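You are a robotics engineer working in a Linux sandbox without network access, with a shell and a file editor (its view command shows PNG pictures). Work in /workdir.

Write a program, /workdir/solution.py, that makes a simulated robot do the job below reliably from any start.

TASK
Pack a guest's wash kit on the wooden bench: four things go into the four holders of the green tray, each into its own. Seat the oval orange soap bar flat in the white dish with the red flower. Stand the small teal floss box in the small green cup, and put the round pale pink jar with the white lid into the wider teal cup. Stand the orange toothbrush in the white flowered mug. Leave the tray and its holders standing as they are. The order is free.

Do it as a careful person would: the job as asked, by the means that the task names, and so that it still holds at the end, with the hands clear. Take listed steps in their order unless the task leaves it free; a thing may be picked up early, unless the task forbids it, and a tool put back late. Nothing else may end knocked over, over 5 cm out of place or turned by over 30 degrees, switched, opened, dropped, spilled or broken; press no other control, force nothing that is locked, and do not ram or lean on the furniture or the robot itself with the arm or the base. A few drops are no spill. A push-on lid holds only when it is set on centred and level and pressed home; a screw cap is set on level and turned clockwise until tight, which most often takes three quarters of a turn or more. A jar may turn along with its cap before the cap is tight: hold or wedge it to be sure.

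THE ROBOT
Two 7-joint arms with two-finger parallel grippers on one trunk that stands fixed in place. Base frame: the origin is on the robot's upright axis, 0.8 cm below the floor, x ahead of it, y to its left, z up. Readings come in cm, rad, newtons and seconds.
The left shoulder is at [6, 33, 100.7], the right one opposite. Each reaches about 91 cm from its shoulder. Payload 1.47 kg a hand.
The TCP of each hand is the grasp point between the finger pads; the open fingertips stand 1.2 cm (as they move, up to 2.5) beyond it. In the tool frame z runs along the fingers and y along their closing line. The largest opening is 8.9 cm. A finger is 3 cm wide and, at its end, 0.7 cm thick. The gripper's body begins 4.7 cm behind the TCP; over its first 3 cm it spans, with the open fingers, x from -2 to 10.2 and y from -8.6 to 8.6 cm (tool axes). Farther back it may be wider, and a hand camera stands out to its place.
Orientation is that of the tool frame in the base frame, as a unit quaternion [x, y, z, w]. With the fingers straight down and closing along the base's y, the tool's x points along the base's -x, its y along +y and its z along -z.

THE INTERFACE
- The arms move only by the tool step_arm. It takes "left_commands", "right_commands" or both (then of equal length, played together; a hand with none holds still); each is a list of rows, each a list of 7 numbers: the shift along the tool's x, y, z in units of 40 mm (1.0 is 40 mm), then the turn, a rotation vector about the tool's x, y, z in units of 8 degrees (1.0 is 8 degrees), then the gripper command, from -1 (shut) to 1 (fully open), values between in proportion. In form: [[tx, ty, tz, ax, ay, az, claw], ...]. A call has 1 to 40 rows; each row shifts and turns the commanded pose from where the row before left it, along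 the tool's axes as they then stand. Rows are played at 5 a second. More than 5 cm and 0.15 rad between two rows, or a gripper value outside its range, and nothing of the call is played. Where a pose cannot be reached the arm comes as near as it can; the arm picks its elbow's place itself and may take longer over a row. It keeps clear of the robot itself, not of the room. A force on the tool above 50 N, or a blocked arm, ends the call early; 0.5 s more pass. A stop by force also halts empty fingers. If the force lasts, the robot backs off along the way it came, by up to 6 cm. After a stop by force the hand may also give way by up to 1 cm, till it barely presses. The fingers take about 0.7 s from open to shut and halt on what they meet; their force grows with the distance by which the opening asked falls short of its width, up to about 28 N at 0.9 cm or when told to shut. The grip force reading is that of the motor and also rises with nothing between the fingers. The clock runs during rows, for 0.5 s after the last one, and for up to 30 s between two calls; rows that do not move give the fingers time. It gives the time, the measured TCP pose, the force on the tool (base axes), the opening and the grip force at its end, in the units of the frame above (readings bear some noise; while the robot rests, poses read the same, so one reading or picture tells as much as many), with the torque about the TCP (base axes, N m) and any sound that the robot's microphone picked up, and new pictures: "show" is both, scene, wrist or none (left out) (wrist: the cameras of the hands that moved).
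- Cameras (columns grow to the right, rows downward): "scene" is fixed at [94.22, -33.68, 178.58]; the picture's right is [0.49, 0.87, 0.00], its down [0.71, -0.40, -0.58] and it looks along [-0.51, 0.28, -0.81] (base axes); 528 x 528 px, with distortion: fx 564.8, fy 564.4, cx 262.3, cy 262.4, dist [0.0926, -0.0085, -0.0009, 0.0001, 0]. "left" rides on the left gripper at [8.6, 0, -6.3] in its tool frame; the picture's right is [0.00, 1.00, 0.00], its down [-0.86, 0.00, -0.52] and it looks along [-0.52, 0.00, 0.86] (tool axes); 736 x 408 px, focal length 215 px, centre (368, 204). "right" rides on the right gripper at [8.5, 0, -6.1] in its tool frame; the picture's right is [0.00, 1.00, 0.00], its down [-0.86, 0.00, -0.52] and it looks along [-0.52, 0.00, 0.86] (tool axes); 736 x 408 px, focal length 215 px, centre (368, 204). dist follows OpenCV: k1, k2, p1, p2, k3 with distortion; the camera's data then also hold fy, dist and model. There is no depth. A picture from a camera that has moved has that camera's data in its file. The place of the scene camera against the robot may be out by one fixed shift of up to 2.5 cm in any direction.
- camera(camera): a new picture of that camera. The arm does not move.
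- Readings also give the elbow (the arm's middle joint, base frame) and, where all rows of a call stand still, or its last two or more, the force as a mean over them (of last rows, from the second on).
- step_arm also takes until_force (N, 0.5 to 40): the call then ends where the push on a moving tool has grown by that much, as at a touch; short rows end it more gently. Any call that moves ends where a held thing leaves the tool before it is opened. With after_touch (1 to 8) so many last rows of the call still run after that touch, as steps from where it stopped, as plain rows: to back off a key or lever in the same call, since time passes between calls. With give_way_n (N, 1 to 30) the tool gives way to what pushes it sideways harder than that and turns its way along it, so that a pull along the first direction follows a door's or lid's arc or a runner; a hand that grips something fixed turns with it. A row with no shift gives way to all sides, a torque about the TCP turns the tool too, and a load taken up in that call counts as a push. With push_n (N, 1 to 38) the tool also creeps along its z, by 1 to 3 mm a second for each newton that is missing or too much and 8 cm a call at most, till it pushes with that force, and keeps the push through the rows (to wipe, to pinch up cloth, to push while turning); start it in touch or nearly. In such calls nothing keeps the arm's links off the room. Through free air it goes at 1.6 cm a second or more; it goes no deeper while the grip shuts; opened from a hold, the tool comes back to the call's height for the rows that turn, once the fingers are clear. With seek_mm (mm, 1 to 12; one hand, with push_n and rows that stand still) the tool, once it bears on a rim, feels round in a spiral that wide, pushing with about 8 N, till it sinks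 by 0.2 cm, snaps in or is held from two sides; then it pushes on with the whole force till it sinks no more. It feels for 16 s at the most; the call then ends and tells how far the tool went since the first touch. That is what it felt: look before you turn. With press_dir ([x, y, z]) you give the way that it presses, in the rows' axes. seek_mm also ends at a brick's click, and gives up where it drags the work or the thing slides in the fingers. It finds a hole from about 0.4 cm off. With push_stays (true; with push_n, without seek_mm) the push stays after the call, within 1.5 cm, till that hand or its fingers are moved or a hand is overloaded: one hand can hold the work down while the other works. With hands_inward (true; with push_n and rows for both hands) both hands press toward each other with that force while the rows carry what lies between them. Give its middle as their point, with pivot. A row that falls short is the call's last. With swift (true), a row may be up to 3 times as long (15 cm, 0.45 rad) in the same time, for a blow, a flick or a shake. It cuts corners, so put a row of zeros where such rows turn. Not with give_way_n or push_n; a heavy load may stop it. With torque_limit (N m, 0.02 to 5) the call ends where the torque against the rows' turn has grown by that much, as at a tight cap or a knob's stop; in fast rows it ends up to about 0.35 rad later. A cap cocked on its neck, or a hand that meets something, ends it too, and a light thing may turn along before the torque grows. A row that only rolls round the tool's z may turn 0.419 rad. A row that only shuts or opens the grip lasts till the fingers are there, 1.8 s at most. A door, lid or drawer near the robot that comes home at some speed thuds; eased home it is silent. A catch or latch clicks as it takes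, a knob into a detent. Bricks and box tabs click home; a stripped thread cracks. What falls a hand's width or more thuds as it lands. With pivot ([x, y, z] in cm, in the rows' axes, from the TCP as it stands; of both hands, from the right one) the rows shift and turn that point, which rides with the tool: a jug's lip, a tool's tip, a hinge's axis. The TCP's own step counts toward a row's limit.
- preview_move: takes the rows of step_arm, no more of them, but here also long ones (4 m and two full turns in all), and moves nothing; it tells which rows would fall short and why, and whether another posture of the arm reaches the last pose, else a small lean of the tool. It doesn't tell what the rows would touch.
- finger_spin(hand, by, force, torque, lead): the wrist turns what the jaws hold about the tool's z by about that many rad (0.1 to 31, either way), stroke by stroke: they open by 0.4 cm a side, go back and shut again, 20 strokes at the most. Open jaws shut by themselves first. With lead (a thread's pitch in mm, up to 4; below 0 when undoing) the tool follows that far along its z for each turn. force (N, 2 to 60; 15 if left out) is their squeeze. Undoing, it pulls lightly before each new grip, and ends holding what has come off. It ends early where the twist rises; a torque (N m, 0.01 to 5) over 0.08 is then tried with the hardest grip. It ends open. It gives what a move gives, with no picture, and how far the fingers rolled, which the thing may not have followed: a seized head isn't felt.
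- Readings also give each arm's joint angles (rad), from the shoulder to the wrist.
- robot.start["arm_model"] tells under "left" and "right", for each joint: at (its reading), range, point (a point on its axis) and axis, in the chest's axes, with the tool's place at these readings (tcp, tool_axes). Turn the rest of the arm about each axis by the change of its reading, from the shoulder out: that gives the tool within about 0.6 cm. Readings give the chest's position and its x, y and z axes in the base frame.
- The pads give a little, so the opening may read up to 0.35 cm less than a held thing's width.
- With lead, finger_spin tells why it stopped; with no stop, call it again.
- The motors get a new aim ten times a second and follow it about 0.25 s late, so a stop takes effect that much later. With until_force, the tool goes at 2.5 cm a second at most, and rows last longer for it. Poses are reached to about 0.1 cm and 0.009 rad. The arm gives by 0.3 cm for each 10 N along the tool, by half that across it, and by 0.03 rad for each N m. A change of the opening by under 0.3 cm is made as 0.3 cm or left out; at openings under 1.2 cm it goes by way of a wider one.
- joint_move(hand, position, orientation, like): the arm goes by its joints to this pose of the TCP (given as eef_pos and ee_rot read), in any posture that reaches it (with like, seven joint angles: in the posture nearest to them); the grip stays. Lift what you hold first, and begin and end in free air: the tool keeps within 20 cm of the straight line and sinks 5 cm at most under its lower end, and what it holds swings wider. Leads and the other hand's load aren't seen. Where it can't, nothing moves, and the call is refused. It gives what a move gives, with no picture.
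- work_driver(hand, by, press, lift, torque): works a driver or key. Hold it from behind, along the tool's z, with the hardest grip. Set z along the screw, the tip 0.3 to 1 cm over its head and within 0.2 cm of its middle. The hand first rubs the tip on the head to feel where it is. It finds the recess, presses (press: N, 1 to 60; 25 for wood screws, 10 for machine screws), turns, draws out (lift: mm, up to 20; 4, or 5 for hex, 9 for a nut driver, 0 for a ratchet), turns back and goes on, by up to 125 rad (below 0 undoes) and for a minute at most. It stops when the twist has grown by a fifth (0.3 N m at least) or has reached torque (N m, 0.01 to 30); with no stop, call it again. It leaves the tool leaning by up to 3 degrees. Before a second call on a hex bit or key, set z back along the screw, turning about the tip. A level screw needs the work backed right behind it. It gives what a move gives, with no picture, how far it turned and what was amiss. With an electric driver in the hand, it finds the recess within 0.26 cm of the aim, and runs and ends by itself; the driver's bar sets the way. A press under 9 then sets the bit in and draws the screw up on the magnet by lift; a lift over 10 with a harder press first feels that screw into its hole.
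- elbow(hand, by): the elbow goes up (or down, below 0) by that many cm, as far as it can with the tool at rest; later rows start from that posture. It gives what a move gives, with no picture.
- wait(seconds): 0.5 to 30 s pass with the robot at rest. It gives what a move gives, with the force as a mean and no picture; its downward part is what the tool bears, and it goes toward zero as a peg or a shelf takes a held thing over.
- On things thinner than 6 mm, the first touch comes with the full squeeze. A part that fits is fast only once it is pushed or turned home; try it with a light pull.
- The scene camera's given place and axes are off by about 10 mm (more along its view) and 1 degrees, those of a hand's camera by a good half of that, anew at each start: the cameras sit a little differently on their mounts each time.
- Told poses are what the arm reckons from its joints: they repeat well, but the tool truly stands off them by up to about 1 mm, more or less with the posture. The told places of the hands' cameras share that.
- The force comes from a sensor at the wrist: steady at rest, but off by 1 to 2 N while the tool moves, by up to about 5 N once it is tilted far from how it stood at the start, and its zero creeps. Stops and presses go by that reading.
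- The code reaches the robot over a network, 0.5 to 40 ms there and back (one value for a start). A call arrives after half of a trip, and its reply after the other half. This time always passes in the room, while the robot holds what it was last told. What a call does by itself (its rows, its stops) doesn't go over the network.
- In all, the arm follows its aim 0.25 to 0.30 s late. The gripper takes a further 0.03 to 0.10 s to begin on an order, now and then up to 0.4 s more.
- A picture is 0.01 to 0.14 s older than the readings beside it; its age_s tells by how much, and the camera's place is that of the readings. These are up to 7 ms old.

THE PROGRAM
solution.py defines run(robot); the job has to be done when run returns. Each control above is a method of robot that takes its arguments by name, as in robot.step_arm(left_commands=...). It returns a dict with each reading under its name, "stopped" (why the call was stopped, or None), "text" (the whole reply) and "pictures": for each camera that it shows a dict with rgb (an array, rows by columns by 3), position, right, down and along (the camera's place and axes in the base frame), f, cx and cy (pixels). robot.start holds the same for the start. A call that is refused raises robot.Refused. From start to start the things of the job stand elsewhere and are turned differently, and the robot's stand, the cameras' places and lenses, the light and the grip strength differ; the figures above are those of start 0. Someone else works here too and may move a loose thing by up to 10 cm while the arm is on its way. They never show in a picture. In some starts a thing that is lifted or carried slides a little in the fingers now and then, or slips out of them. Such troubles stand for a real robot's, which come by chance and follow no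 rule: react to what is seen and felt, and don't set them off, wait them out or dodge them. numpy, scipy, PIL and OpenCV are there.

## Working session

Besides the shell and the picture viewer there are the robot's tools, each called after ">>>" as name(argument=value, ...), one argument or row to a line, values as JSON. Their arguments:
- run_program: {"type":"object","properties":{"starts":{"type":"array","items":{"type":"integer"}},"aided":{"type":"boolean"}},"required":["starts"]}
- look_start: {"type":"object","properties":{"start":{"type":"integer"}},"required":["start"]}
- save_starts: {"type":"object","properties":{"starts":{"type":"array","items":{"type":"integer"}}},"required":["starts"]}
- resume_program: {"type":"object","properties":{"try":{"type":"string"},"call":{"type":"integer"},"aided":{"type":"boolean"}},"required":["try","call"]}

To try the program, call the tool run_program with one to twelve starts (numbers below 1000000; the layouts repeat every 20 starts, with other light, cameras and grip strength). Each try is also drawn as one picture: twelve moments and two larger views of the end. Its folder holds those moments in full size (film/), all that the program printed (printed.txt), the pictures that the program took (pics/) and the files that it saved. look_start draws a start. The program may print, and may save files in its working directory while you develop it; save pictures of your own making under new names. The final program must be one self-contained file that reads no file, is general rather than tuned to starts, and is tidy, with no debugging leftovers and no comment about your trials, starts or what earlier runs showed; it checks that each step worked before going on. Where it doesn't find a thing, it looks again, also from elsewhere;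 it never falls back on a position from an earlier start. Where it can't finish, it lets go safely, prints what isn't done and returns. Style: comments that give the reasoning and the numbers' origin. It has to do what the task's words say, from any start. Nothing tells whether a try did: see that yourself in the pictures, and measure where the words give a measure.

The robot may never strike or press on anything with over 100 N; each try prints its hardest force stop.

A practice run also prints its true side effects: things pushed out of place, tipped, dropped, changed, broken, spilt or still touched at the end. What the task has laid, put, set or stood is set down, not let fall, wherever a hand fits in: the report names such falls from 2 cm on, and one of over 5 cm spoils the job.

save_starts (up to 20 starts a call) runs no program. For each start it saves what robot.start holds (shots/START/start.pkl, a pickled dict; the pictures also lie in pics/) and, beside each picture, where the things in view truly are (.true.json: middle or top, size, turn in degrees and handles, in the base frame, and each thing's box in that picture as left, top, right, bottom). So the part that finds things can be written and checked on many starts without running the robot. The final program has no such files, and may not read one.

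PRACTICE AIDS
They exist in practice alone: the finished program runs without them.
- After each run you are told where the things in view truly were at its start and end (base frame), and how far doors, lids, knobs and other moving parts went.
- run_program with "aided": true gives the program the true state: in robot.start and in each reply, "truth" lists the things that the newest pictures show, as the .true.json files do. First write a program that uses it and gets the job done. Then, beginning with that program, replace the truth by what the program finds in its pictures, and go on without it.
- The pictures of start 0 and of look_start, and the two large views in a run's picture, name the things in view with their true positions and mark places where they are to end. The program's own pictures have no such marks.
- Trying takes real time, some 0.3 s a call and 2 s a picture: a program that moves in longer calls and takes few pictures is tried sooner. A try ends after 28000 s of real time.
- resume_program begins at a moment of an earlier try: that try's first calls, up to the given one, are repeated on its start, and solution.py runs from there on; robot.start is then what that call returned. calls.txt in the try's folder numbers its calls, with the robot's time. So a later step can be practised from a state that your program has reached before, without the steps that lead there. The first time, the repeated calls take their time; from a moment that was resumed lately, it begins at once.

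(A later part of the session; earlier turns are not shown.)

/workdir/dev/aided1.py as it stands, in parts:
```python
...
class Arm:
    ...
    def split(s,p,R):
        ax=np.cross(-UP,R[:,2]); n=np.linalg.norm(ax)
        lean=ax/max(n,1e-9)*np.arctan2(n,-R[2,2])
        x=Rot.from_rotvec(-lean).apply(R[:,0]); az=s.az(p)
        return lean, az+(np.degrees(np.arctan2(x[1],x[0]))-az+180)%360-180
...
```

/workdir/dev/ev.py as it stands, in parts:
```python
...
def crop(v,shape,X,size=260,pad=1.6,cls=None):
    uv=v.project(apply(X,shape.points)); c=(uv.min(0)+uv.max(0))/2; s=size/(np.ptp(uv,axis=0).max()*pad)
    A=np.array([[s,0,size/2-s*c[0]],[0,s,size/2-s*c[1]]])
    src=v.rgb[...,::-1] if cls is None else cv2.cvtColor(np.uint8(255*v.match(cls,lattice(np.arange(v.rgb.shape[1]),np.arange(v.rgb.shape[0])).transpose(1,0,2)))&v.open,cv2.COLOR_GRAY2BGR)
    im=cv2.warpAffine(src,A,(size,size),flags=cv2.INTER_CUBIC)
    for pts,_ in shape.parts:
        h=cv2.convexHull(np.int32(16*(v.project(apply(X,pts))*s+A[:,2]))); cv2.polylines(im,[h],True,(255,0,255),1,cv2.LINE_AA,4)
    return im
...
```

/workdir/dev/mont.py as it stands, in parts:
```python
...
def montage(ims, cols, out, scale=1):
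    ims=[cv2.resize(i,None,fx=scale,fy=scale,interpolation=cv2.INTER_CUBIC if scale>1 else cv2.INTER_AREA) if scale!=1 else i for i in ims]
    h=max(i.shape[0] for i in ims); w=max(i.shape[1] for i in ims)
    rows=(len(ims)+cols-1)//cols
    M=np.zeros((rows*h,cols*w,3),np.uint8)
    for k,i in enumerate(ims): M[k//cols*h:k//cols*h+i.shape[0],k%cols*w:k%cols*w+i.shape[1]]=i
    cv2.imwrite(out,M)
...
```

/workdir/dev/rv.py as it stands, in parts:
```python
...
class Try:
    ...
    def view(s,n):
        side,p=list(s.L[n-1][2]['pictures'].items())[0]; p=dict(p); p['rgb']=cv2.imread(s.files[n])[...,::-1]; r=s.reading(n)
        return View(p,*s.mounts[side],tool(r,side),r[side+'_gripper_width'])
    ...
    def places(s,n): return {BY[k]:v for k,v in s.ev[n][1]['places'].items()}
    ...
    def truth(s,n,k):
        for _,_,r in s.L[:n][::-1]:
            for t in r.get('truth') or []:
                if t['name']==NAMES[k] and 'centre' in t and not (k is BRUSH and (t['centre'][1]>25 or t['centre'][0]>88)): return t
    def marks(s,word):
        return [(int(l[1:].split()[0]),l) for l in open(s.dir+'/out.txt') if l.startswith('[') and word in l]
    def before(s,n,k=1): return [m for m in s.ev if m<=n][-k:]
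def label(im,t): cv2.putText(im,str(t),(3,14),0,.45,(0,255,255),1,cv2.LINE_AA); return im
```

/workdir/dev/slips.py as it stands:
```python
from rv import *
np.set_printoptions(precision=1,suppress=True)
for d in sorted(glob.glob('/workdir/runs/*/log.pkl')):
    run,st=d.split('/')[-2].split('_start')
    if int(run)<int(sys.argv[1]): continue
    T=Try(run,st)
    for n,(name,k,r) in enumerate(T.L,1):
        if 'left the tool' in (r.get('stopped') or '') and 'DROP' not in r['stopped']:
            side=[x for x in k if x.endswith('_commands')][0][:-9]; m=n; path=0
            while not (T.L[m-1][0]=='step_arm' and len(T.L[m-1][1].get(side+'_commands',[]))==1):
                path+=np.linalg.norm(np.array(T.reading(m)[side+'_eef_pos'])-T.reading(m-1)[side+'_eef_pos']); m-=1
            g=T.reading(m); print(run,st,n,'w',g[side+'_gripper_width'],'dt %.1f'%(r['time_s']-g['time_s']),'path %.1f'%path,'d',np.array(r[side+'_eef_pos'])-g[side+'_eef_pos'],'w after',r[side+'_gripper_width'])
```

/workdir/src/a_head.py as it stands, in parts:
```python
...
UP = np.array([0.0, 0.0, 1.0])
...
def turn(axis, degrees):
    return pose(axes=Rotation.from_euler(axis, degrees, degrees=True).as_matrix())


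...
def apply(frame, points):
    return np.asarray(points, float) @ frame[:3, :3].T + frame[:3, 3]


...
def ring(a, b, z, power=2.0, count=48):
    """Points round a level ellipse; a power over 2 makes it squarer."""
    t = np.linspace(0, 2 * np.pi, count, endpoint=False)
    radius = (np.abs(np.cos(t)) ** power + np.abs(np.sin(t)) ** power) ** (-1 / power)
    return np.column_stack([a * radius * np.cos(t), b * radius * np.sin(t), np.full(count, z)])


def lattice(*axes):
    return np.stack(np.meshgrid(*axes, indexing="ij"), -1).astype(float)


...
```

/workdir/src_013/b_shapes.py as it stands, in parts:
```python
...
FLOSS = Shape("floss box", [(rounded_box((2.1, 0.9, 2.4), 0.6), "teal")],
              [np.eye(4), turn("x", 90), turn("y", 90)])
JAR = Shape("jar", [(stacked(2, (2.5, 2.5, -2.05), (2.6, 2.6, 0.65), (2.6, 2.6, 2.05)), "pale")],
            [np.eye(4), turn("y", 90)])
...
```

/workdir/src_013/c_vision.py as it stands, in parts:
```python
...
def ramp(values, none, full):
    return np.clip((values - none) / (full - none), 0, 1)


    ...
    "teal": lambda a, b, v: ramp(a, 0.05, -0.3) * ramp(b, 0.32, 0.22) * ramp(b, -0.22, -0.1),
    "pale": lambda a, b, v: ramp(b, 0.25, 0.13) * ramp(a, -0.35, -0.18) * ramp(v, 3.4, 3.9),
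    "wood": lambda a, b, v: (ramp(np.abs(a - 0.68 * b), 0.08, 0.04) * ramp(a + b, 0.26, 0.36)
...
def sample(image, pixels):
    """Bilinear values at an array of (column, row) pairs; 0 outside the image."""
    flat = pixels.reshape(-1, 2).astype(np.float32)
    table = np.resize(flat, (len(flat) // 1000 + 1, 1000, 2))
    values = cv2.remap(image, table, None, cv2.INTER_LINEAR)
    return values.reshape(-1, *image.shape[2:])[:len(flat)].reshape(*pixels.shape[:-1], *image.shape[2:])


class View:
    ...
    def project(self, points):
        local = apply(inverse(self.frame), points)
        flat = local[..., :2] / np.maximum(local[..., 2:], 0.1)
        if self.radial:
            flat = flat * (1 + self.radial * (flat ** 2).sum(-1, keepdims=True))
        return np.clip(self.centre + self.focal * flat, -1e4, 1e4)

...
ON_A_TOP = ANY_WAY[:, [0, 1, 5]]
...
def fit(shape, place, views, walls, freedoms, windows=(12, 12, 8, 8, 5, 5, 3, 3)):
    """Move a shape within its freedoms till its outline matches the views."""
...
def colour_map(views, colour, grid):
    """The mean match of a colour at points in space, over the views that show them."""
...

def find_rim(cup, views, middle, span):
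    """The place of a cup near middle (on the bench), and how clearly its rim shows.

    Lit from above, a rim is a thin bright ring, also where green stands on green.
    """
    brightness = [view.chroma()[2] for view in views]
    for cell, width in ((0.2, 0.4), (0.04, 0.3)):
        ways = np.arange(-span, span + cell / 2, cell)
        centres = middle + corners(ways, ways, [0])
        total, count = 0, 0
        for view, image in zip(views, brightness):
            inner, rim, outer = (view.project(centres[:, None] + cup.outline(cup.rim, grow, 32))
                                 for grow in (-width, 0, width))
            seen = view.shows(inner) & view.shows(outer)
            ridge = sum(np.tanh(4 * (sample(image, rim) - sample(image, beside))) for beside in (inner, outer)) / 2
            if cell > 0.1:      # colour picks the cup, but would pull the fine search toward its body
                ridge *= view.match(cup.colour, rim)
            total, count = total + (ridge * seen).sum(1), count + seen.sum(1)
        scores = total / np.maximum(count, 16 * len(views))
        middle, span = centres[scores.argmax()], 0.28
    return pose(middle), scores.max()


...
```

>>> run_program(
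  starts=[124,126,127,128],
  aided=true,
)

```text
start 124: the program ran to its end; ended at 322 s after 191 calls; force stops 0; side effects: none; picture: runs/015_start124/film.png
truly, at the start (base frame, cm): dental floss box middle [43.6, -18.4, 88.2], turned 95.0 degrees; dosing cup top [49.6, -8.7, 86.7], turned -92.0 degrees; honey soap bar middle [58.4, 35.4, 87.3], turned 99.0 degrees; flower dish top [51.1, 3.8, 86.8], turned -2.0 degrees; lip balm jar middle [50.3, 21.8, 87.6], turned -92.0 degrees; mixing cup middle [61.1, 4.4, 89.7], turned -92.0 degrees; toothbrush middle [49.5, -27.8, 86.6], turned 97.0 degrees; rose mug top [59.6, -9.1, 86.8], turned -92.0 degrees; dosing cup middle [49.6, -8.7, 89.2], turned -92.0 degrees; flowered tooth mug middle [59.6, -9.1, 91.4], turned -92.0 degrees; peg tray middle [55.4, -1.4, 88.8], turned -92.0 degrees; flowered soap dish middle [51.1, 3.8, 87.3], turned -2.0 degrees; lip balm jar lid middle [50.3, 21.8, 89.1], turned -92.0 degrees
truly, at the end (base frame, cm): dental floss box middle [64.3, -42.6, 86.7], turned -169.0 degrees; honey soap bar middle [58.4, 35.4, 87.3], turned 99.0 degrees; flower dish top [51.1, 3.8, 86.8], turned -2.0 degrees; lip balm jar middle [54.5, 56.1, 87.6], turned 160.0 degrees; mixing cup middle [61.1, 4.4, 89.7], turned -92.0 degrees; toothbrush middle [49.5, -27.8, 86.6], turned 97.0 degrees; lip balm jar lid middle [54.5, 56.1, 89.1], turned 160.0 degrees; toothbrush middle [51.9, 47.0, 86.4], turned -92.0 degrees; open tin of wood wax middle [73.6, 54.4, 86.9], turned -92.0 degrees; blush brush middle [79.6, -43.9, 87.1], turned -87.0 degrees; wax spatula middle [76.0, -35.8, 85.9], turned -96.0 degrees; powder brush middle [79.4, -52.0, 87.1], turned -87.0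 degrees; comb middle [77.3, 39.7, 86.0], turned -97.0 degrees; waxing pad middle [84.6, 54.4, 87.3]; rinsing beaker middle [77.6, -21.3, 90.8], turned -92.0 degrees; wax pot middle [85.7, -25.3, 89.6], turned -112.0 degrees
truly, parts that move: left bench top drawer slides from 0 (shut) to 343 (open) mm: 0 at the start, 0 to 0 on the way, 0 at the end; battery tester bay spring contact slides from 0 (shut) to 3 (open) mm: -0 at the start, -0 to -0 on the way, -0 at the end; battery tester switch turns from -7 (shut) to 7 (open) degrees: -7 at the start, -7 to -7 on the way, -7 at the end; wax warmer dial turns from 0 (shut) to 180 (open) degrees: 0 at the start, 0 to 0 on the way, 0 at the end

start 126: the program ran to its end; ended at 267 s after 160 calls; force stops 0; side effects: none; picture: runs/015_start126/film.png
truly, at the start (base frame, cm): dental floss box middle [52.5, -39.7, 87.9], turned 177.0 degrees; dosing cup top [56.3, -6.1, 86.4], turned -94.0 degrees; honey soap bar middle [84.7, 13.3, 87.0], turned -113.0 degrees; flower dish top [58.1, 6.3, 86.5], turned -4.0 degrees; lip balm jar middle [57.9, 24.4, 87.4], turned -94.0 degrees; mixing cup middle [68.2, 6.6, 89.4], turned -94.0 degrees; toothbrush middle [69.2, -22.8, 86.3], turned 12.0 degrees; rose mug top [66.3, -6.8, 86.5], turned -94.0 degrees; lip balm jar lid middle [57.9, 24.4, 88.9], turned -94.0 degrees; dosing cup middle [56.3, -6.1, 88.9], turned -94.0 degrees; flowered soap dish middle [58.1, 6.3, 87.1], turned -4.0 degrees
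truly, at the end (base frame, cm): dental floss box middle [62.3, -41.7, 86.4], turned -22.0 degrees; honey soap bar middle [84.7, 13.3, 87.0], turned -113.0 degrees; flower dish top [58.1, 6.3, 86.5], turned -4.0 degrees; lip balm jar middle [75.0, 32.2, 88.1], turned -94.0 degrees; mixing cup middle [68.2, 6.6, 89.4], turned -94.0 degrees; toothbrush middle [69.2, -22.8, 86.3], turned 12.0 degrees; lip balm jar lid middle [76.5, 32.0, 88.1], turned -94.0 degrees; comb middle [85.3, 41.5, 85.7], turned -99.0 degrees; battery tester bay spring contact middle [92.6, 19.4, 88.2], slid to -0.0 (shut 0.0, open 0.3); battery tester switch middle [91.5, 15.3, 87.9], turned to -7.0 degrees (shut -7.0, open 7.0); toothbrush middle [94.0, 40.1, 86.3], turned -91.0 degrees; toothbrush middle [60.1, 49.5, 86.1], turned -94.0 degrees; battery tester middle [94.4, 16.9, 87.2], turned -94.0 degrees; battery middle [89.9, 8.7, 88.0], turned -94.0 degrees; flowered soap dish middle [58.1, 6.3, 87.1], turned -4.0 degrees; battery middle [89.6, 5.5, 88.0], turned -94.0 degrees
truly, parts that move: left bench top drawer slides from 0 (shut) to 343 (open) mm: 0 at the start, 0 to 0 on the way, 0 at the end; battery tester switch turns from -7 (shut) to 7 (open) degrees: -7 at the start, -7 to -7 on the way, -7 at the end; battery tester bay spring contact slides from 0 (shut) to 3 (open) mm: -0 at the start, -0 to -0 on the way, -0 at the end

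start 127: the program ran to its end; ended at 290 s after 161 calls; force stops 0; side effects: none; picture: runs/015_start127/film.png
truly, at the start (base frame, cm): dental floss box middle [64.3, -13.2, 87.6], turned -133.0 degrees; dosing cup top [53.5, 0.9, 86.1], turned -85.0 degrees; honey soap bar middle [67.7, 30.4, 86.7], turned -131.0 degrees; flower dish top [53.4, 13.5, 86.2], turned 5.0 degrees; lip balm jar middle [50.4, 31.3, 87.0], turned -85.0 degrees; mixing cup middle [63.3, 15.3, 89.1], turned -85.0 degrees; toothbrush middle [51.4, -28.1, 86.0], turned 110.0 degrees; rose mug top [63.5, 1.8, 86.2], turned -85.0 degrees; lip balm jar lid middle [50.4, 31.3, 88.5], turned -85.0 degrees; flowered soap dish middle [53.4, 13.5, 86.8], turned 5.0 degrees; dosing cup middle [53.5, 0.9, 88.6], turned -85.0 degrees; peg tray middle [58.3, 8.9, 88.2], turned -85.0 degrees
truly, at the end (base frame, cm): dental floss box middle [73.5, -17.7, 86.1], turned 13.0 degrees; honey soap bar middle [67.7, 30.4, 86.7], turned -131.0 degrees; flower dish top [53.4, 13.5, 86.2], turned 5.0 degrees; lip balm jar middle [64.0, 50.4, 87.8], turned -91.0 degrees; mixing cup middle [63.3, 15.3, 89.1], turned -85.0 degrees; toothbrush middle [51.4, -28.1, 86.0], turned 110.0 degrees; lip balm jar lid middle [65.5, 50.3, 87.8], turned -91.0 degrees; comb middle [74.9, 52.4, 85.4], turned -90.0 degrees; toothbrush middle [48.7, 56.4, 85.8], turned -85.0 degrees; open tin of wood wax middle [69.4, 66.5, 86.3], turned -85.0 degrees; toothbrush middle [83.7, 52.4, 86.0], turned -82.0 degrees; left bench top drawer middle [59.3, 64.2, 72.8], slid to 0.0 (shut 0.0, open 34.3); waxing pad middle [80.3, 68.0, 86.7]; battery tester switch middle [85.0, 27.4, 87.6], turned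 to -7.0 degrees (shut -7.0, open 7.0); battery tester middle [87.7, 29.5, 86.8], turned -85.0 degrees; battery middle [84.4, 20.7, 87.7], turned -85.0 degrees
truly, parts that move: left bench top drawer slides from 0 (shut) to 343 (open) mm: 0 at the start, 0 to 0 on the way, 0 at the end; battery tester switch turns from -7 (shut) to 7 (open) degrees: -7 at the start, -7 to -7 on the way, -7 at the end; battery tester bay spring contact slides from 0 (shut) to 3 (open) mm: -0 at the start, -0 to -0 on the way, -0 at the end; wax warmer dial turns from 0 (shut) to 180 (open) degrees: 0 at the start, 0 to 0 on the way, 0 at the end

start 128: the program ran to its end; ended at 289 s after 166 calls; force stops 0; side effects: none; picture: runs/015_start128/film.png
truly, at the start (base frame, cm): dental floss box middle [43.9, -19.8, 88.8], turned 67.0 degrees; dosing cup top [49.7, -4.8, 87.3], turned -90.0 degrees; honey soap bar middle [75.8, 25.9, 87.9], turned 164.0 degrees; flower dish top [50.8, 7.7, 87.4], turned 0.0 degrees; lip balm jar middle [49.5, 25.7, 88.3], turned -90.0 degrees; mixing cup middle [60.8, 8.6, 90.4], turned -90.0 degrees; toothbrush middle [53.5, -26.5, 87.2], turned 6.0 degrees; rose mug top [59.7, -4.8, 87.4], turned -90.0 degrees; lip balm jar lid middle [49.5, 25.7, 89.8], turned -90.0 degrees; flowered soap dish middle [50.8, 7.7, 88.0], turned 0.0 degrees; peg tray middle [55.3, 2.7, 89.4], turned -90.0 degrees; dosing cup middle [49.7, -4.8, 89.9], turned -90.0 degrees; flowered tooth mug middle [59.7, -4.8, 92.1], turned -90.0 degrees
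truly, at the end (base frame, cm): 
truly, parts that move: left bench top drawer slides from 0 (shut) to 343 (open) mm: 0 at the start, 0 to 0 on the way, 0 at the end; battery tester switch turns from -7 (shut) to 7 (open) degrees: -7 at the start, -7 to -7 on the way, -7 at the end
```

```bash
cd /workdir/dev && grep -hE "search (floss|jar)|CLOSE|trouble|Error" ../runs/015*/out.txt | cut -c1-105; cat > t1.py <<'E'
from rv import *
np.set_printoptions(precision=2,suppress=True); ims=[]
def plain(v,sh,X,size=150,pad=1.25):
    uv=v.project(apply(X,sh.points)); c=(uv.min(0)+uv.max(0))/2; s=size/(np.ptp(uv,axis=0).max()*pad)
    A=np.array([[s,0,size/2-s*c[0]],[0,s,size/2-s*c[1]]]); im=cv2.warpAffine(v.rgb[...,::-1],A,(size,size),flags=cv2.INTER_CUBIC)
    cv2.circle(im,tuple(np.int32(v.project(apply(X,UP*2.5))*s+A[:,2])),3,(0,0,255),-1); return im
if __name__=='__main__':
  for st in (124,126,127,128):
    T=Try(15,st)
    for n,l in T.marks('CLOSE floss'):
        X=T.places(n)[FLOSS]
        ims+=[label(plain(T.view(m),FLOSS,X),f'{st}/{n} {l.split()[-2]}') for m in T.before(n,3)]
  montage(ims,9,'/workdir/view/a.png')
E
python t1.py
```

```text
[29 62s] search jar 0.82 [50.3  21.82 87.92] err [-0.    0.02  0.32] dyaw -2 tilt 0
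[29 62s] search floss box 0.93 [ 43.59 -18.33  88.27] err [-0.01  0.07  0.07] dyaw -2 tilt 0
[33 73s] search floss box 0.96 [ 43.58 -18.36  88.27] err [-0.02  0.04  0.07] dyaw 1 tilt 0
[40 84s] CLOSE floss box 0 95.0
[58 111s] search floss box 0.97 [ 63.39 -25.38  86.77] err [0.09 0.02 0.07] dyaw 1 tilt 90
[65 123s] CLOSE floss box 90 126.0
[83 157s] search floss box 0.98 [ 62.83 -35.84  86.77] err [ 0.03 -0.04  0.07] dyaw -0 tilt 90
[90 168s] CLOSE floss box 90 -120.0
[108 202s] search floss box 0.98 [ 64.28 -42.6   86.77] err [-0.02 -0.    0.07] dyaw -0 tilt 90
[115 211s] CLOSE floss box 90 -169.0
[121 218s] search jar 0.91 [50.33 21.76 87.92] err [ 0.03 -0.04  0.32] dyaw 7 tilt 0
[131 231s] CLOSE jar 0 -92.0
[151 264s] search jar 0.92 [50.53 59.18 88.47] err [0.03 0.18 0.07] dyaw 88 tilt 89
[161 278s] CLOSE jar 89 167.0
[181 309s] search jar 0.99 [54.49 56.15 87.92] err [-0.01  0.05  0.32] dyaw 29 tilt 0
[191 322s] CLOSE jar 0 160.0
[29 60s] search jar 0.86 [57.86 24.47 87.59] err [-0.04  0.07  0.19] dyaw -25 tilt 0
[29 60s] search floss box 0.95 [ 52.46 -39.63  87.94] err [-0.04  0.07  0.04] dyaw 3 tilt 0
[33 72s] search floss box 0.95 [ 52.38 -39.65  87.94] err [-0.12  0.05  0.04] dyaw 3 tilt 0
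[40 84s] CLOSE floss box 0 177.0
[58 107s] search floss box 0.95 [ 57.66 -31.25  87.64] err [-0.04  0.05  0.04] dyaw 88 tilt 90
[65 119s] CLOSE floss box 90 38.0
[83 148s] search floss box 0.93 [ 58.86 -35.74  87.94] err [-0.04  0.06  0.04] dyaw -3 tilt 180
[90 159s] CLOSE floss box 180 -37.0
[100 175s] trouble Setback('it slipped from the fingers')
[105 180s] search floss box 0.97 [ 62.27 -41.71  86.44] err [-0.03 -0.01  0.04] dyaw -0 tilt 90
[112 192s] CLOSE floss box 90 -22.0
[117 201s] search jar 0.93 [57.9  24.53 87.59] err [0.   0.13 0.19] dyaw -24 tilt 0
[124 212s] CLOSE jar 0 -94.0
[142 239s] search jar 0.98 [75.19 32.33 88.14] err [0.19 0.13 0.04] dyaw 88 tilt 89
[149 250s] CLOSE jar 89 -94.0
[149 250s] trouble IndexError('list index out of range')
[153 256s] search jar 0.98 [75.22 32.3  88.14] err [0.22 0.1  0.04] dyaw 87 tilt 89
[160 267s] CLOSE jar 89 -94.0
[29 61s] search jar 0.82 [50.33 31.15 87.26] err [-0.07 -0.15  0.26] dyaw -38 tilt 0
[29 61s] search floss box 0.95 [ 64.21 -13.24  87.61] err [-0.09 -0.04  0.01] dyaw 2 tilt 0
[33 73s] search floss box 0.98 [ 64.24 -13.18  87.61] err [-0.06  0.02  0.01] dyaw 3 tilt 0
[40 84s] CLOSE floss box 0 -133.0
[51 101s] trouble Setback('it slipped from the fingers')
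[56 107s] search floss box 0.99 [ 70.94 -27.43  86.11] err [-0.06  0.07  0.01] dyaw -1 tilt 90
[63 118s] CLOSE floss box 90 -123.0
[81 154s] search floss box 0.99 [ 72.73 -30.37  86.11] err [0.03 0.03 0.01] dyaw -0 tilt 90
[88 166s] CLOSE floss box 90 -60.0
[106 199s] search floss box 0.98 [ 73.48 -17.66  86.11] err [-0.02  0.04  0.01] dyaw -0 tilt 90
[113 212s] CLOSE floss box 90 13.0
[118 222s] search jar 0.92 [50.35 31.16 87.26] err [-0.05 -0.14  0.26] dyaw -20 tilt 0
[125 233s] CLOSE jar 0 -85.0
[143 261s] search jar 0.97 [64.16 50.26 87.81] err [ 0.16 -0.14  0.01] dyaw 89 tilt 89
[150 272s] CLOSE jar 89 -91.0
[150 272s] trouble IndexError('list index out of range')
[154 278s] search jar 0.97 [64.18 50.26 87.81] err [ 0.18 -0.14  0.01] dyaw 89 tilt 89
[161 290s] CLOSE jar 89 -91.0
[29 62s] search jar 0.78 [49.51 25.86 88.55] err [0.01 0.16 0.25] dyaw -57 tilt 0
[29 62s] search floss box 0.97 [ 43.96 -19.83  88.9 ] err [ 0.06 -0.03  0.1 ] dyaw -1 tilt 0
[33 73s] search floss box 0.99 [ 43.97 -19.83  88.9 ] err [ 0.07 -0.03  0.1 ] dyaw -0 tilt 0
[40 84s] CLOSE floss box 0 67.0
[58 109s] search floss box 0.97 [ 60.82 -48.97  88.6 ] err [ 0.12 -0.07  0.1 ] dyaw -26 tilt 90
[65 121s] CLOSE floss box 90 131.0
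[83 152s] search floss box 0.98 [ 64.74 -34.07  87.4 ] err [ 0.04 -0.07  0.1 ] dyaw 0 tilt 90
[90 164s] CLOSE floss box 90 -121.0
[93 170s] trouble Setback('it is no longer where it was seen')
[97 178s] search floss box 0.99 [ 55.75 -31.91  87.4 ] err [ 0.05 -0.01  0.1 ] dyaw 1 tilt 90
[104 189s] CLOSE floss box 90 -121.0
[109 199s] search jar 0.91 [49.5  25.81 88.55] err [-0.    0.11  0.25] dyaw -29 tilt 0
[116 210s] CLOSE jar 0 -90.0
[134 238s] search jar 0.93 [56.62 25.77 88.55] err [0.02 0.07 0.25] dyaw -27 tilt 0
[141 249s] CLOSE jar 0 -89.0
[159 276s] search jar 0.82 [82.99 36.03 88.55] err [ 0.89  0.33 -0.15] dyaw -11 tilt 178
[166 289s] CLOSE jar 178 -77.0
```

View /workdir/view/a.png

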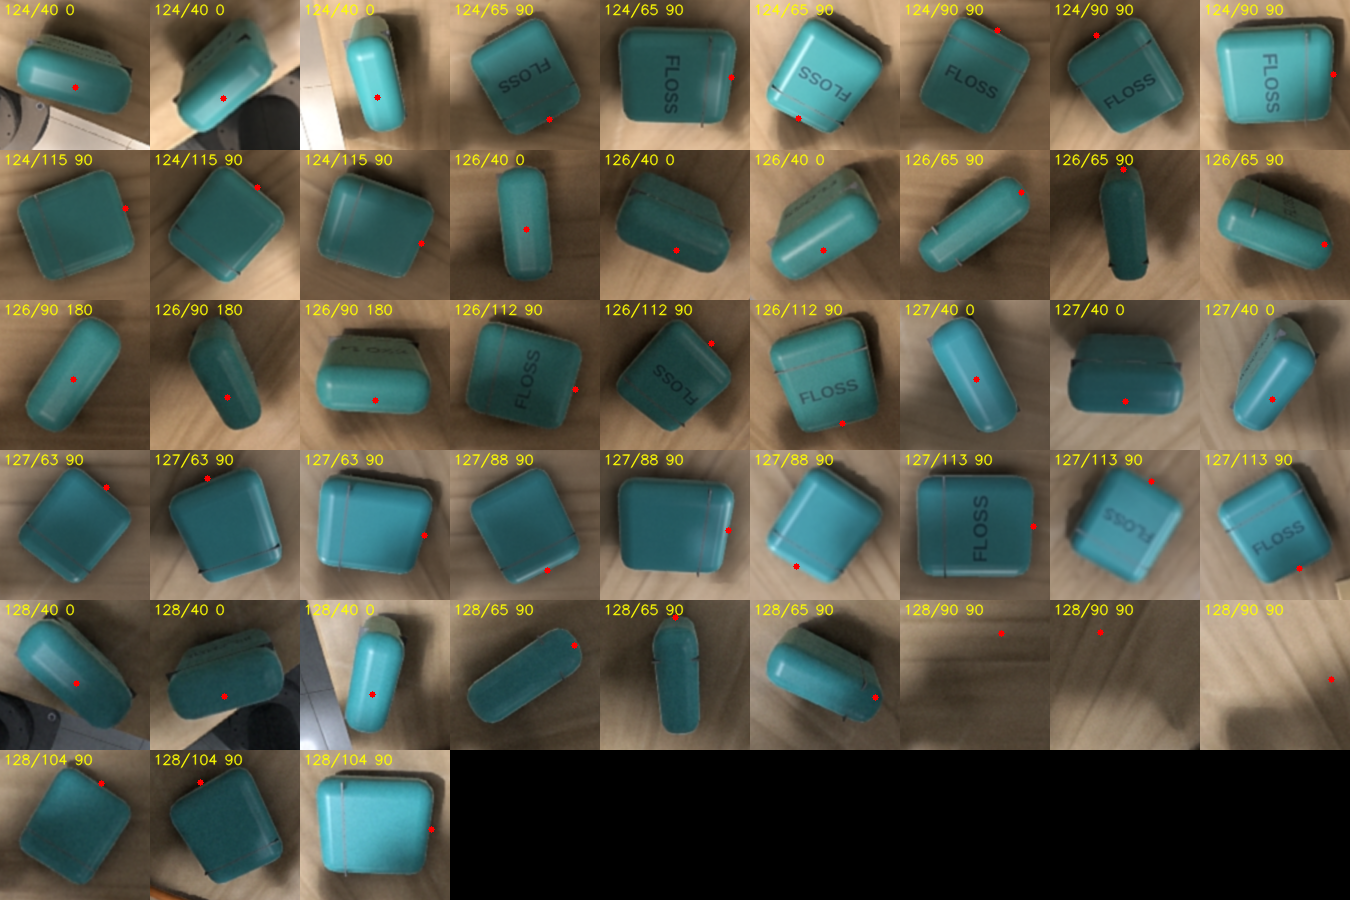

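```bash
cd /workdir/dev && cat > t2.py <<'E'
from rv import *
ims=[]
for st,ns in ((124,(131,161)),(126,(149,)),(127,(150,)),(128,(141,166))):
    T=Try(15,st)
    for n in ns:
        X=T.places(n)[JAR]; V=[T.view(m) for m in T.before(n,3)]; X=fit(JAR,X,V,{},ON_A_TOP); print(X[:3,3]-T.truth(n,JAR)['centre'],T.truth(n,JAR)['size'])
        ims+=[label(crop(v,JAR,X,220,1.3),f'{st}/{n}') for v in V]
montage(ims,6,'/workdir/view/a.png')
print([t for t in T.L[140][2]['truth'] if 'jar' in t['name']])
E
python t2.py
```

```text
[ 0.02 -0.01  0.32] [5.2, 5.2, 3.7]
[-0.    0.17  0.07] [5.2, 5.2, 3.7]
[0.21 0.12 0.04] [5.2, 5.2, 3.7]
[ 0.2  -0.13  0.01] [5.2, 5.2, 3.7]
[0.01 0.08 0.25] [5.2, 5.2, 3.7]
[ 0.87  0.38 -0.15] [5.2, 5.2, 3.7]
[{'name': 'lip balm jar', 'centre': [56.6, 25.7, 88.3], 'size': [5.2, 5.2, 3.7], 'yaw': -89.0, 'tilt': 0, 'foot_top_z': [86.4, 90.1]}, {'name': 'lip balm jar lid', 'centre': [56.6, 25.7, 89.8], 'size': [5.2, 5.2, 1.4], 'yaw': -89.0, 'tilt': 0, 'foot_top_z': [89.1, 90.5]}]
```

View /workdir/view/a.png

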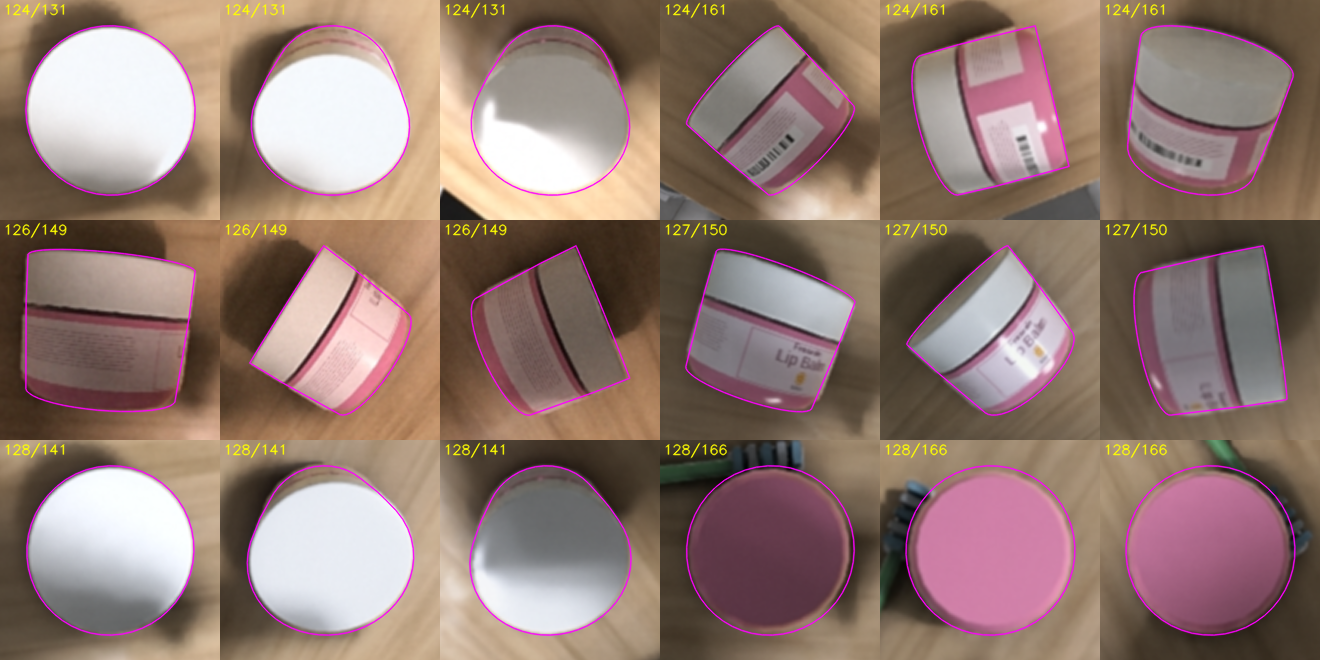

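```bash
cd /workdir && python - <<'E'
def edit(p,*pairs):
    s=open(p).read()
    for a,b in pairs:
        assert s.count(a)==1,(s.count(a),a); s=s.replace(a,b)
    open(p,'w').write(s)
open('dev/ed.py','w').write('''def edit(p,*pairs):
    p='/workdir/src/'+p; s=open(p).read()
    for q in pairs:
        if len(q)==3:
            i=s.index(q[0]); j=s.index(q[1],i) if q[1] else len(s); s=s[:i]+q[2]+s[j:]
        else:
            assert s.count(q[0])==1,(s.count(q[0]),q[0]); s=s.replace(*q)
    open(p,'w').write(s)
''')
edit('src/b_shapes.py',("(2.5, 2.5, -2.05), (2.6, 2.6, 0.65)","(2.3, 2.3, -2.05), (2.5, 2.5, -1.7), (2.6, 2.6, 0.65)"))
edit('src/c_vision.py',('''    "pale": lambda''','''    "pink": lambda a, b, v: ramp(a - b, 0.12, 0.35),
    "pale": lambda'''),
('''def find_rim(''','''def top_shows(shape, place, views):
    """How well the views agree that a jar, or a fallen floss box, has its top at the end that place says."""
    if shape is JAR:        # pink at the foot and not at the lid, on whatever of them faces up
        ends = np.vstack([ring(2.1, 2.1, -1.8), ring(2.1, 2.1, 1.8)])
        points = apply(place, ends)
        upper = points[:, 2] > points[:, 2].max() - 0.5
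        return np.abs(colour_map(views, "pink", points) - (ends[:, 2] > 0))[upper].mean()
    # The seam of its lid crosses the long edges about 1.3 cm from the middle, as a thin line.
    edges = apply(place, lattice((-2.0, 2.0), (-0.8, 0.8), np.arange(0.85, 1.8, 0.05)))
    colours = np.log(4 + np.float32([sample(view.rgb, view.project(edges)) for view in views]))
    steps = np.linalg.norm(colours[..., 4:, :] - colours[..., :-4, :], axis=-1)
    return np.minimum(steps[..., 4:], steps[..., :-4]).max(-1).mean()


def find_rim('''))
E
cd dev && cat > t2.py <<'E'
from rv import *
for run,st,n,lab in ((15,124,65,1),(15,124,90,1),(15,124,115,-1),(15,126,65,-1),(15,126,112,-1),(15,127,63,-1),(15,127,88,1),(15,127,113,-1),(15,128,65,1),(15,128,104,-1)):
    T=Try(run,st); X=T.places(n)[FLOSS]@turn('x',90-90*lab); V=[T.view(m) for m in T.before(n,5)]
    print(st,n,' | '.join(' '.join(f'{top_shows(FLOSS,X@turn("x",a),W):.3f}' for a in (0,180)) for W in (V[:2],V[2:3],V[3:],V[2:])))
for st in (124,126,127,128):
    T=Try(15,st)
    for n,l in T.marks('CLOSE jar'):
        X=T.places(n)[JAR]; V=[T.view(m) for m in T.before(n,5)]
        print(st,n,l.split()[-2],' | '.join(' '.join(f'{top_shows(JAR,X@turn("x",a),W):.2f}' for a in (0,180)) for W in (V[:2],V[2:])))
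E
python t2.py
```

```text
124 65 0.120 0.066 | 0.232 0.118 | 0.322 0.084 | 0.292 0.096
124 90 0.115 0.049 | 0.190 0.076 | 0.187 0.080 | 0.188 0.079
124 115 0.150 0.096 | 0.229 0.084 | 0.231 0.065 | 0.230 0.072
126 65 0.143 0.116 | 0.317 0.084 | 0.430 0.148 | 0.392 0.127
126 112 0.131 0.104 | 0.240 0.091 | 0.169 0.119 | 0.193 0.110
127 63 0.132 0.069 | 0.189 0.041 | 0.248 0.106 | 0.228 0.084
127 88 0.083 0.087 | 0.240 0.072 | 0.208 0.080 | 0.219 0.078
127 113 0.210 0.088 | 0.468 0.055 | 0.199 0.060 | 0.289 0.058
128 65 0.227 0.102 | 0.229 0.091 | 0.396 0.126 | 0.341 0.114
128 104 0.122 0.071 | 0.182 0.056 | 0.359 0.114 | 0.300 0.095
124 131 0 1.00 0.00 | 1.00 0.00
124 161 89 0.98 0.02 | 1.00 0.00
124 191 0 1.00 0.00 | 1.00 0.00
126 124 0 1.00 0.00 | 1.00 0.00
126 149 89 1.00 0.00 | 1.00 0.00
126 160 89 1.00 0.00 | 0.99 0.01
127 125 0 1.00 0.00 | 1.00 0.00
127 150 89 0.99 0.01 | 0.97 0.03
127 161 89 0.99 0.01 | 0.96 0.04
128 116 0 1.00 0.00 | 1.00 0.00
128 141 0 1.00 0.00 | 1.00 0.00
128 166 178 0.00 1.00 | 0.00 1.00
```

```bash
cd /workdir/dev && python slips.py 15; cat mc.py; grep -h SLID ../runs/01[25]*/out.txt | awk '{k=$4; if(k!=l) print; l=k}' | cut -c1-100 | head -20
```

```text
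015 126 100 w 1.81 dt 4.2 path 7.7 d [ 3.9 -2.4  5. ] w after 0.0
015 127 51 w 1.79 dt 6.7 path 12.4 d [ 1.1 -9.5  5.1] w after 0.0
from plan_ev import *
CL=pickle.load(open('/workdir/dev/clutters.pkl','rb'))
def scene(i):
    P=layout(i); c,b=CL[i%len(CL)]; tr=P.sites[TRAY]; P.clutter=apply(tr,c); P.bare=apply(tr,b); return P
def desc(p):
    if p is None: return 'NONE'
    a=p.arm; o=f'{"F" if p.ending.holder is BARE_SPOT else ""}{a.side[0]} {p.cost:.1f} w{p.grip.width:.1f}'
    for t in (p.pick.way[1],p.ending.way[1]):
        s=a.station(t); o+=f' ({s[5]-heading(t[:3,3]-a.shoulder):.0f},{np.degrees(np.arcsin(t[2,0])):.0f},{a.stretch(t):.0f})'
    return o
if __name__=='__main__':
  mode=sys.argv[1]; rng=np.random.default_rng(0); res={}
  for i in range(20):
    P=scene(i); o=f'{i}'; t=time.time(); tr=P.sites[TRAY]
    for sh,h in HOLDER_OF.items():
        X0=P.places[sh]
        if mode=='plain': o+=' | '+desc(next(P.plans(sh,X0,3),None)); continue
        if mode=='fall' and sh not in (FLOSS,JAR): continue
        tree=cKDTree(np.vstack([P.fixed_points(sh),P.clutter])[:,:2])
        for k in range(int(sys.argv[2])):
            for _ in range(200):
                a=rng.uniform(0,6.28); d=rng.uniform(4,10)
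                R=turn('z',rng.uniform(-25,25))@X0 if mode=='move' else turn('z',rng.uniform(0,360))@sh.rests[1]
                X=sh.resting(R,*(X0[:2,3]+d*np.array([np.cos(a),np.sin(a)])),P.level); q=apply(inverse(tr),X[:3,3])
                if tree.query(apply(X,sh.filling)[:,:2])[0].min()>1 and q[0]>-11 and not TRAY.surrounds(q): break
            p=next(P.plans(sh,X,3),None); kind='none' if p is None else ('fetch' if p.ending.holder is BARE_SPOT else 'direct')+('+' if p.cost>14 else '')
            res[sh.name,kind]=res.get((sh.name,kind),0)+1
            if p is None or p.cost>14: print(i,sh.name,X[:2,3].round(),'tray',q[:2].round(),'yaw',round(heading(X[:3,0 if mode=='move' else 2])),desc(p))
    if mode=='plain': print(o,f'{time.time()-t:.0f}s')
  print(sorted(res.items()))
[149 253s] SLID toothbrush [-0.25 -0.25 -0.24] tilt 72 vs 72 w 0.79
[102 180s] SLID floss box [-0.15  0.02  0.42] tilt 2 vs 0 w 1.8
[148 245s] SLID toothbrush [ 0.09 -0.39  0.01] tilt 89 vs 0 w 0.82
[42 92s] SLID jar [-0.02  0.    0.88] tilt 2 vs 0 w 5.21
[100 190s] SLID floss box [ 0.04 -0.01  0.13] tilt 180 vs 0 w 4.19
```

```bash
cd /workdir/dev && grep -vE "holders" ../runs/013_start125/out.txt | cut -c1-125 | sed -n '5,32p'; grep -c . ../runs/013_start125/out.txt; grep -E "DROP|The " ../runs/013_start125/out.txt | cut -c1-120 | uniq -c | head -30
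```

```text
[31 74s] search jar 0.91 [52.38 25.19 87.47] err [ 0.08 -0.01  0.27] dyaw -12 tilt 0
[32 74s] plan jar left 0.0 w5.2 (-6,0,42)
[35 78s] confirm jar 0.86 shift 0.08 [52.46 25.18 87.47] err [ 0.16 -0.02  0.27] dyaw -12 tilt 0
[39 84s] confirm jar 0.79 shift 0.16 [52.3  25.22 87.47] err [0.   0.02 0.27] dyaw -12 tilt 0
[41 87s] picked 5.17 26.0
[44 95s] DROP jar [ 5.37  6.04 14.47] -> [5.29 7.95 2.88] tilt 89
The jar: it slipped from the fingers.
[49 100s] seated jar 0.00 [61.75  3.03 88.37] err [-1.05 -6.37  0.07] dyaw 11 tilt 89
[53 104s] seated jar 0.00 [60.98  3.22 88.38] err [-1.82 -6.18  0.08] dyaw 14 tilt 89
[57 109s] search jar 0.64 [ 60.52 -11.08  87.47] err [ -2.28 -20.48  -0.83] dyaw 69 tilt 89
[62 118s] search jar 0.54 [63.    9.69 87.87] err [ 0.2   0.29 -0.43] dyaw -30 tilt 89
[67 127s] search jar 0.55 [62.99  9.99 87.87] err [ 0.19  0.59 -0.43] dyaw 87 tilt 89
[71 132s] search jar 0.51 [62.81  9.6  87.87] err [ 0.01  0.2  -0.43] dyaw 10 tilt 89
[75 136s] search jar 0.93 [55.4  -7.83 87.87] err [ -7.4  -17.23  -0.43] dyaw -39 tilt 89
[80 146s] search jar 0.38 [51.53  3.94 89.02] err [-11.27  -5.46   0.72] dyaw 27 tilt 89
[85 155s] search jar 0.62 [62.81  9.58 87.87] err [ 0.01  0.18 -0.43] dyaw -82 tilt 89
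[89 158s] search jar 0.61 [ 60.28 -12.44  88.02] err [ -2.52 -21.84  -0.28] dyaw 14 tilt 89
[93 164s] search jar 0.67 [63.54  9.52 88.42] err [0.74 0.12 0.12] dyaw 43 tilt 89
[97 168s] search jar 0.52 [62.98  9.6  87.87] err [ 0.18  0.2  -0.43] dyaw -73 tilt 89
[102 176s] search jar 0.47 [60.13 -3.77 88.47] err [ -2.67 -13.17   0.17] dyaw 62 tilt 89
[106 180s] search jar 0.50 [62.92  9.84 87.87] err [ 0.12  0.44 -0.43] dyaw -44 tilt 89
[110 185s] search jar 0.70 [55.24 -0.77 87.87] err [ -7.56 -10.17  -0.43] dyaw 78 tilt 89
[114 190s] search jar 0.73 [63.18 10.13 88.42] err [0.38 0.73 0.12] dyaw -4 tilt 89
[116 196s] plan jar left 10.4 w5.2 (30,-26,60)
[119 201s] confirm jar 0.77 shift 2.03 [61.37  9.19 88.42] err [-1.43 -0.21  0.12] dyaw -4 tilt 89
The jar: it is no longer where it was seen.
[123 207s] seated jar 0.02 [62.18  3.03 88.24] err [-0.62 -6.37 -0.06] dyaw 14 tilt 89
[127 212s] seated jar 0.07 [63.86  2.24 88.46] err [ 1.06 -7.16  0.16] dyaw 24 tilt 89
298
      1 [44 95s] DROP jar [ 5.37  6.04 14.47] -> [5.29 7.95 2.88] tilt 89
      1 The jar: it slipped from the fingers.
      1 The jar: it is no longer where it was seen.
      1 The jar: the fingers did not close on it as planned.
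      1 The jar: no grip reaches it.
      1 [279 420s] DROP floss box [ -5.61 -20.93  10.35] -> [ -6.66 -20.64   2.38] tilt 0
      1 The floss box: it slipped from the fingers.
      1 [328 492s] DROP toothbrush [  3.7  -20.9   26.79] -> [ 0.55 -9.27  5.18] tilt 27
      1 The toothbrush: it slipped from the fingers.
      1 The toothbrush: it is nowhere to be seen.
      1 The jar: the fingers met something on their way down.
      1 The jar: it is no longer where it was seen.
      1 The jar: the fingers met something on their way down.
      1 The jar: it is nowhere to be seen.
      1 The toothbrush: it is nowhere to be seen.
      1 The jar: it is no longer where it was seen.
      2 The jar: the fingers met something on their way down.
      1 The jar: it is nowhere to be seen.
      1 The toothbrush: it is nowhere to be seen.
```

```bash
cd /workdir && python -c "
import cv2
im=cv2.imread('runs/013_start125/film.png'); print(im.shape); cv2.imwrite('view/a.png',cv2.resize(im[720:920,120:420],None,fx=3,fy=3,interpolation=cv2.INTER_CUBIC))"
```

```text
(1000, 1280, 3)
```

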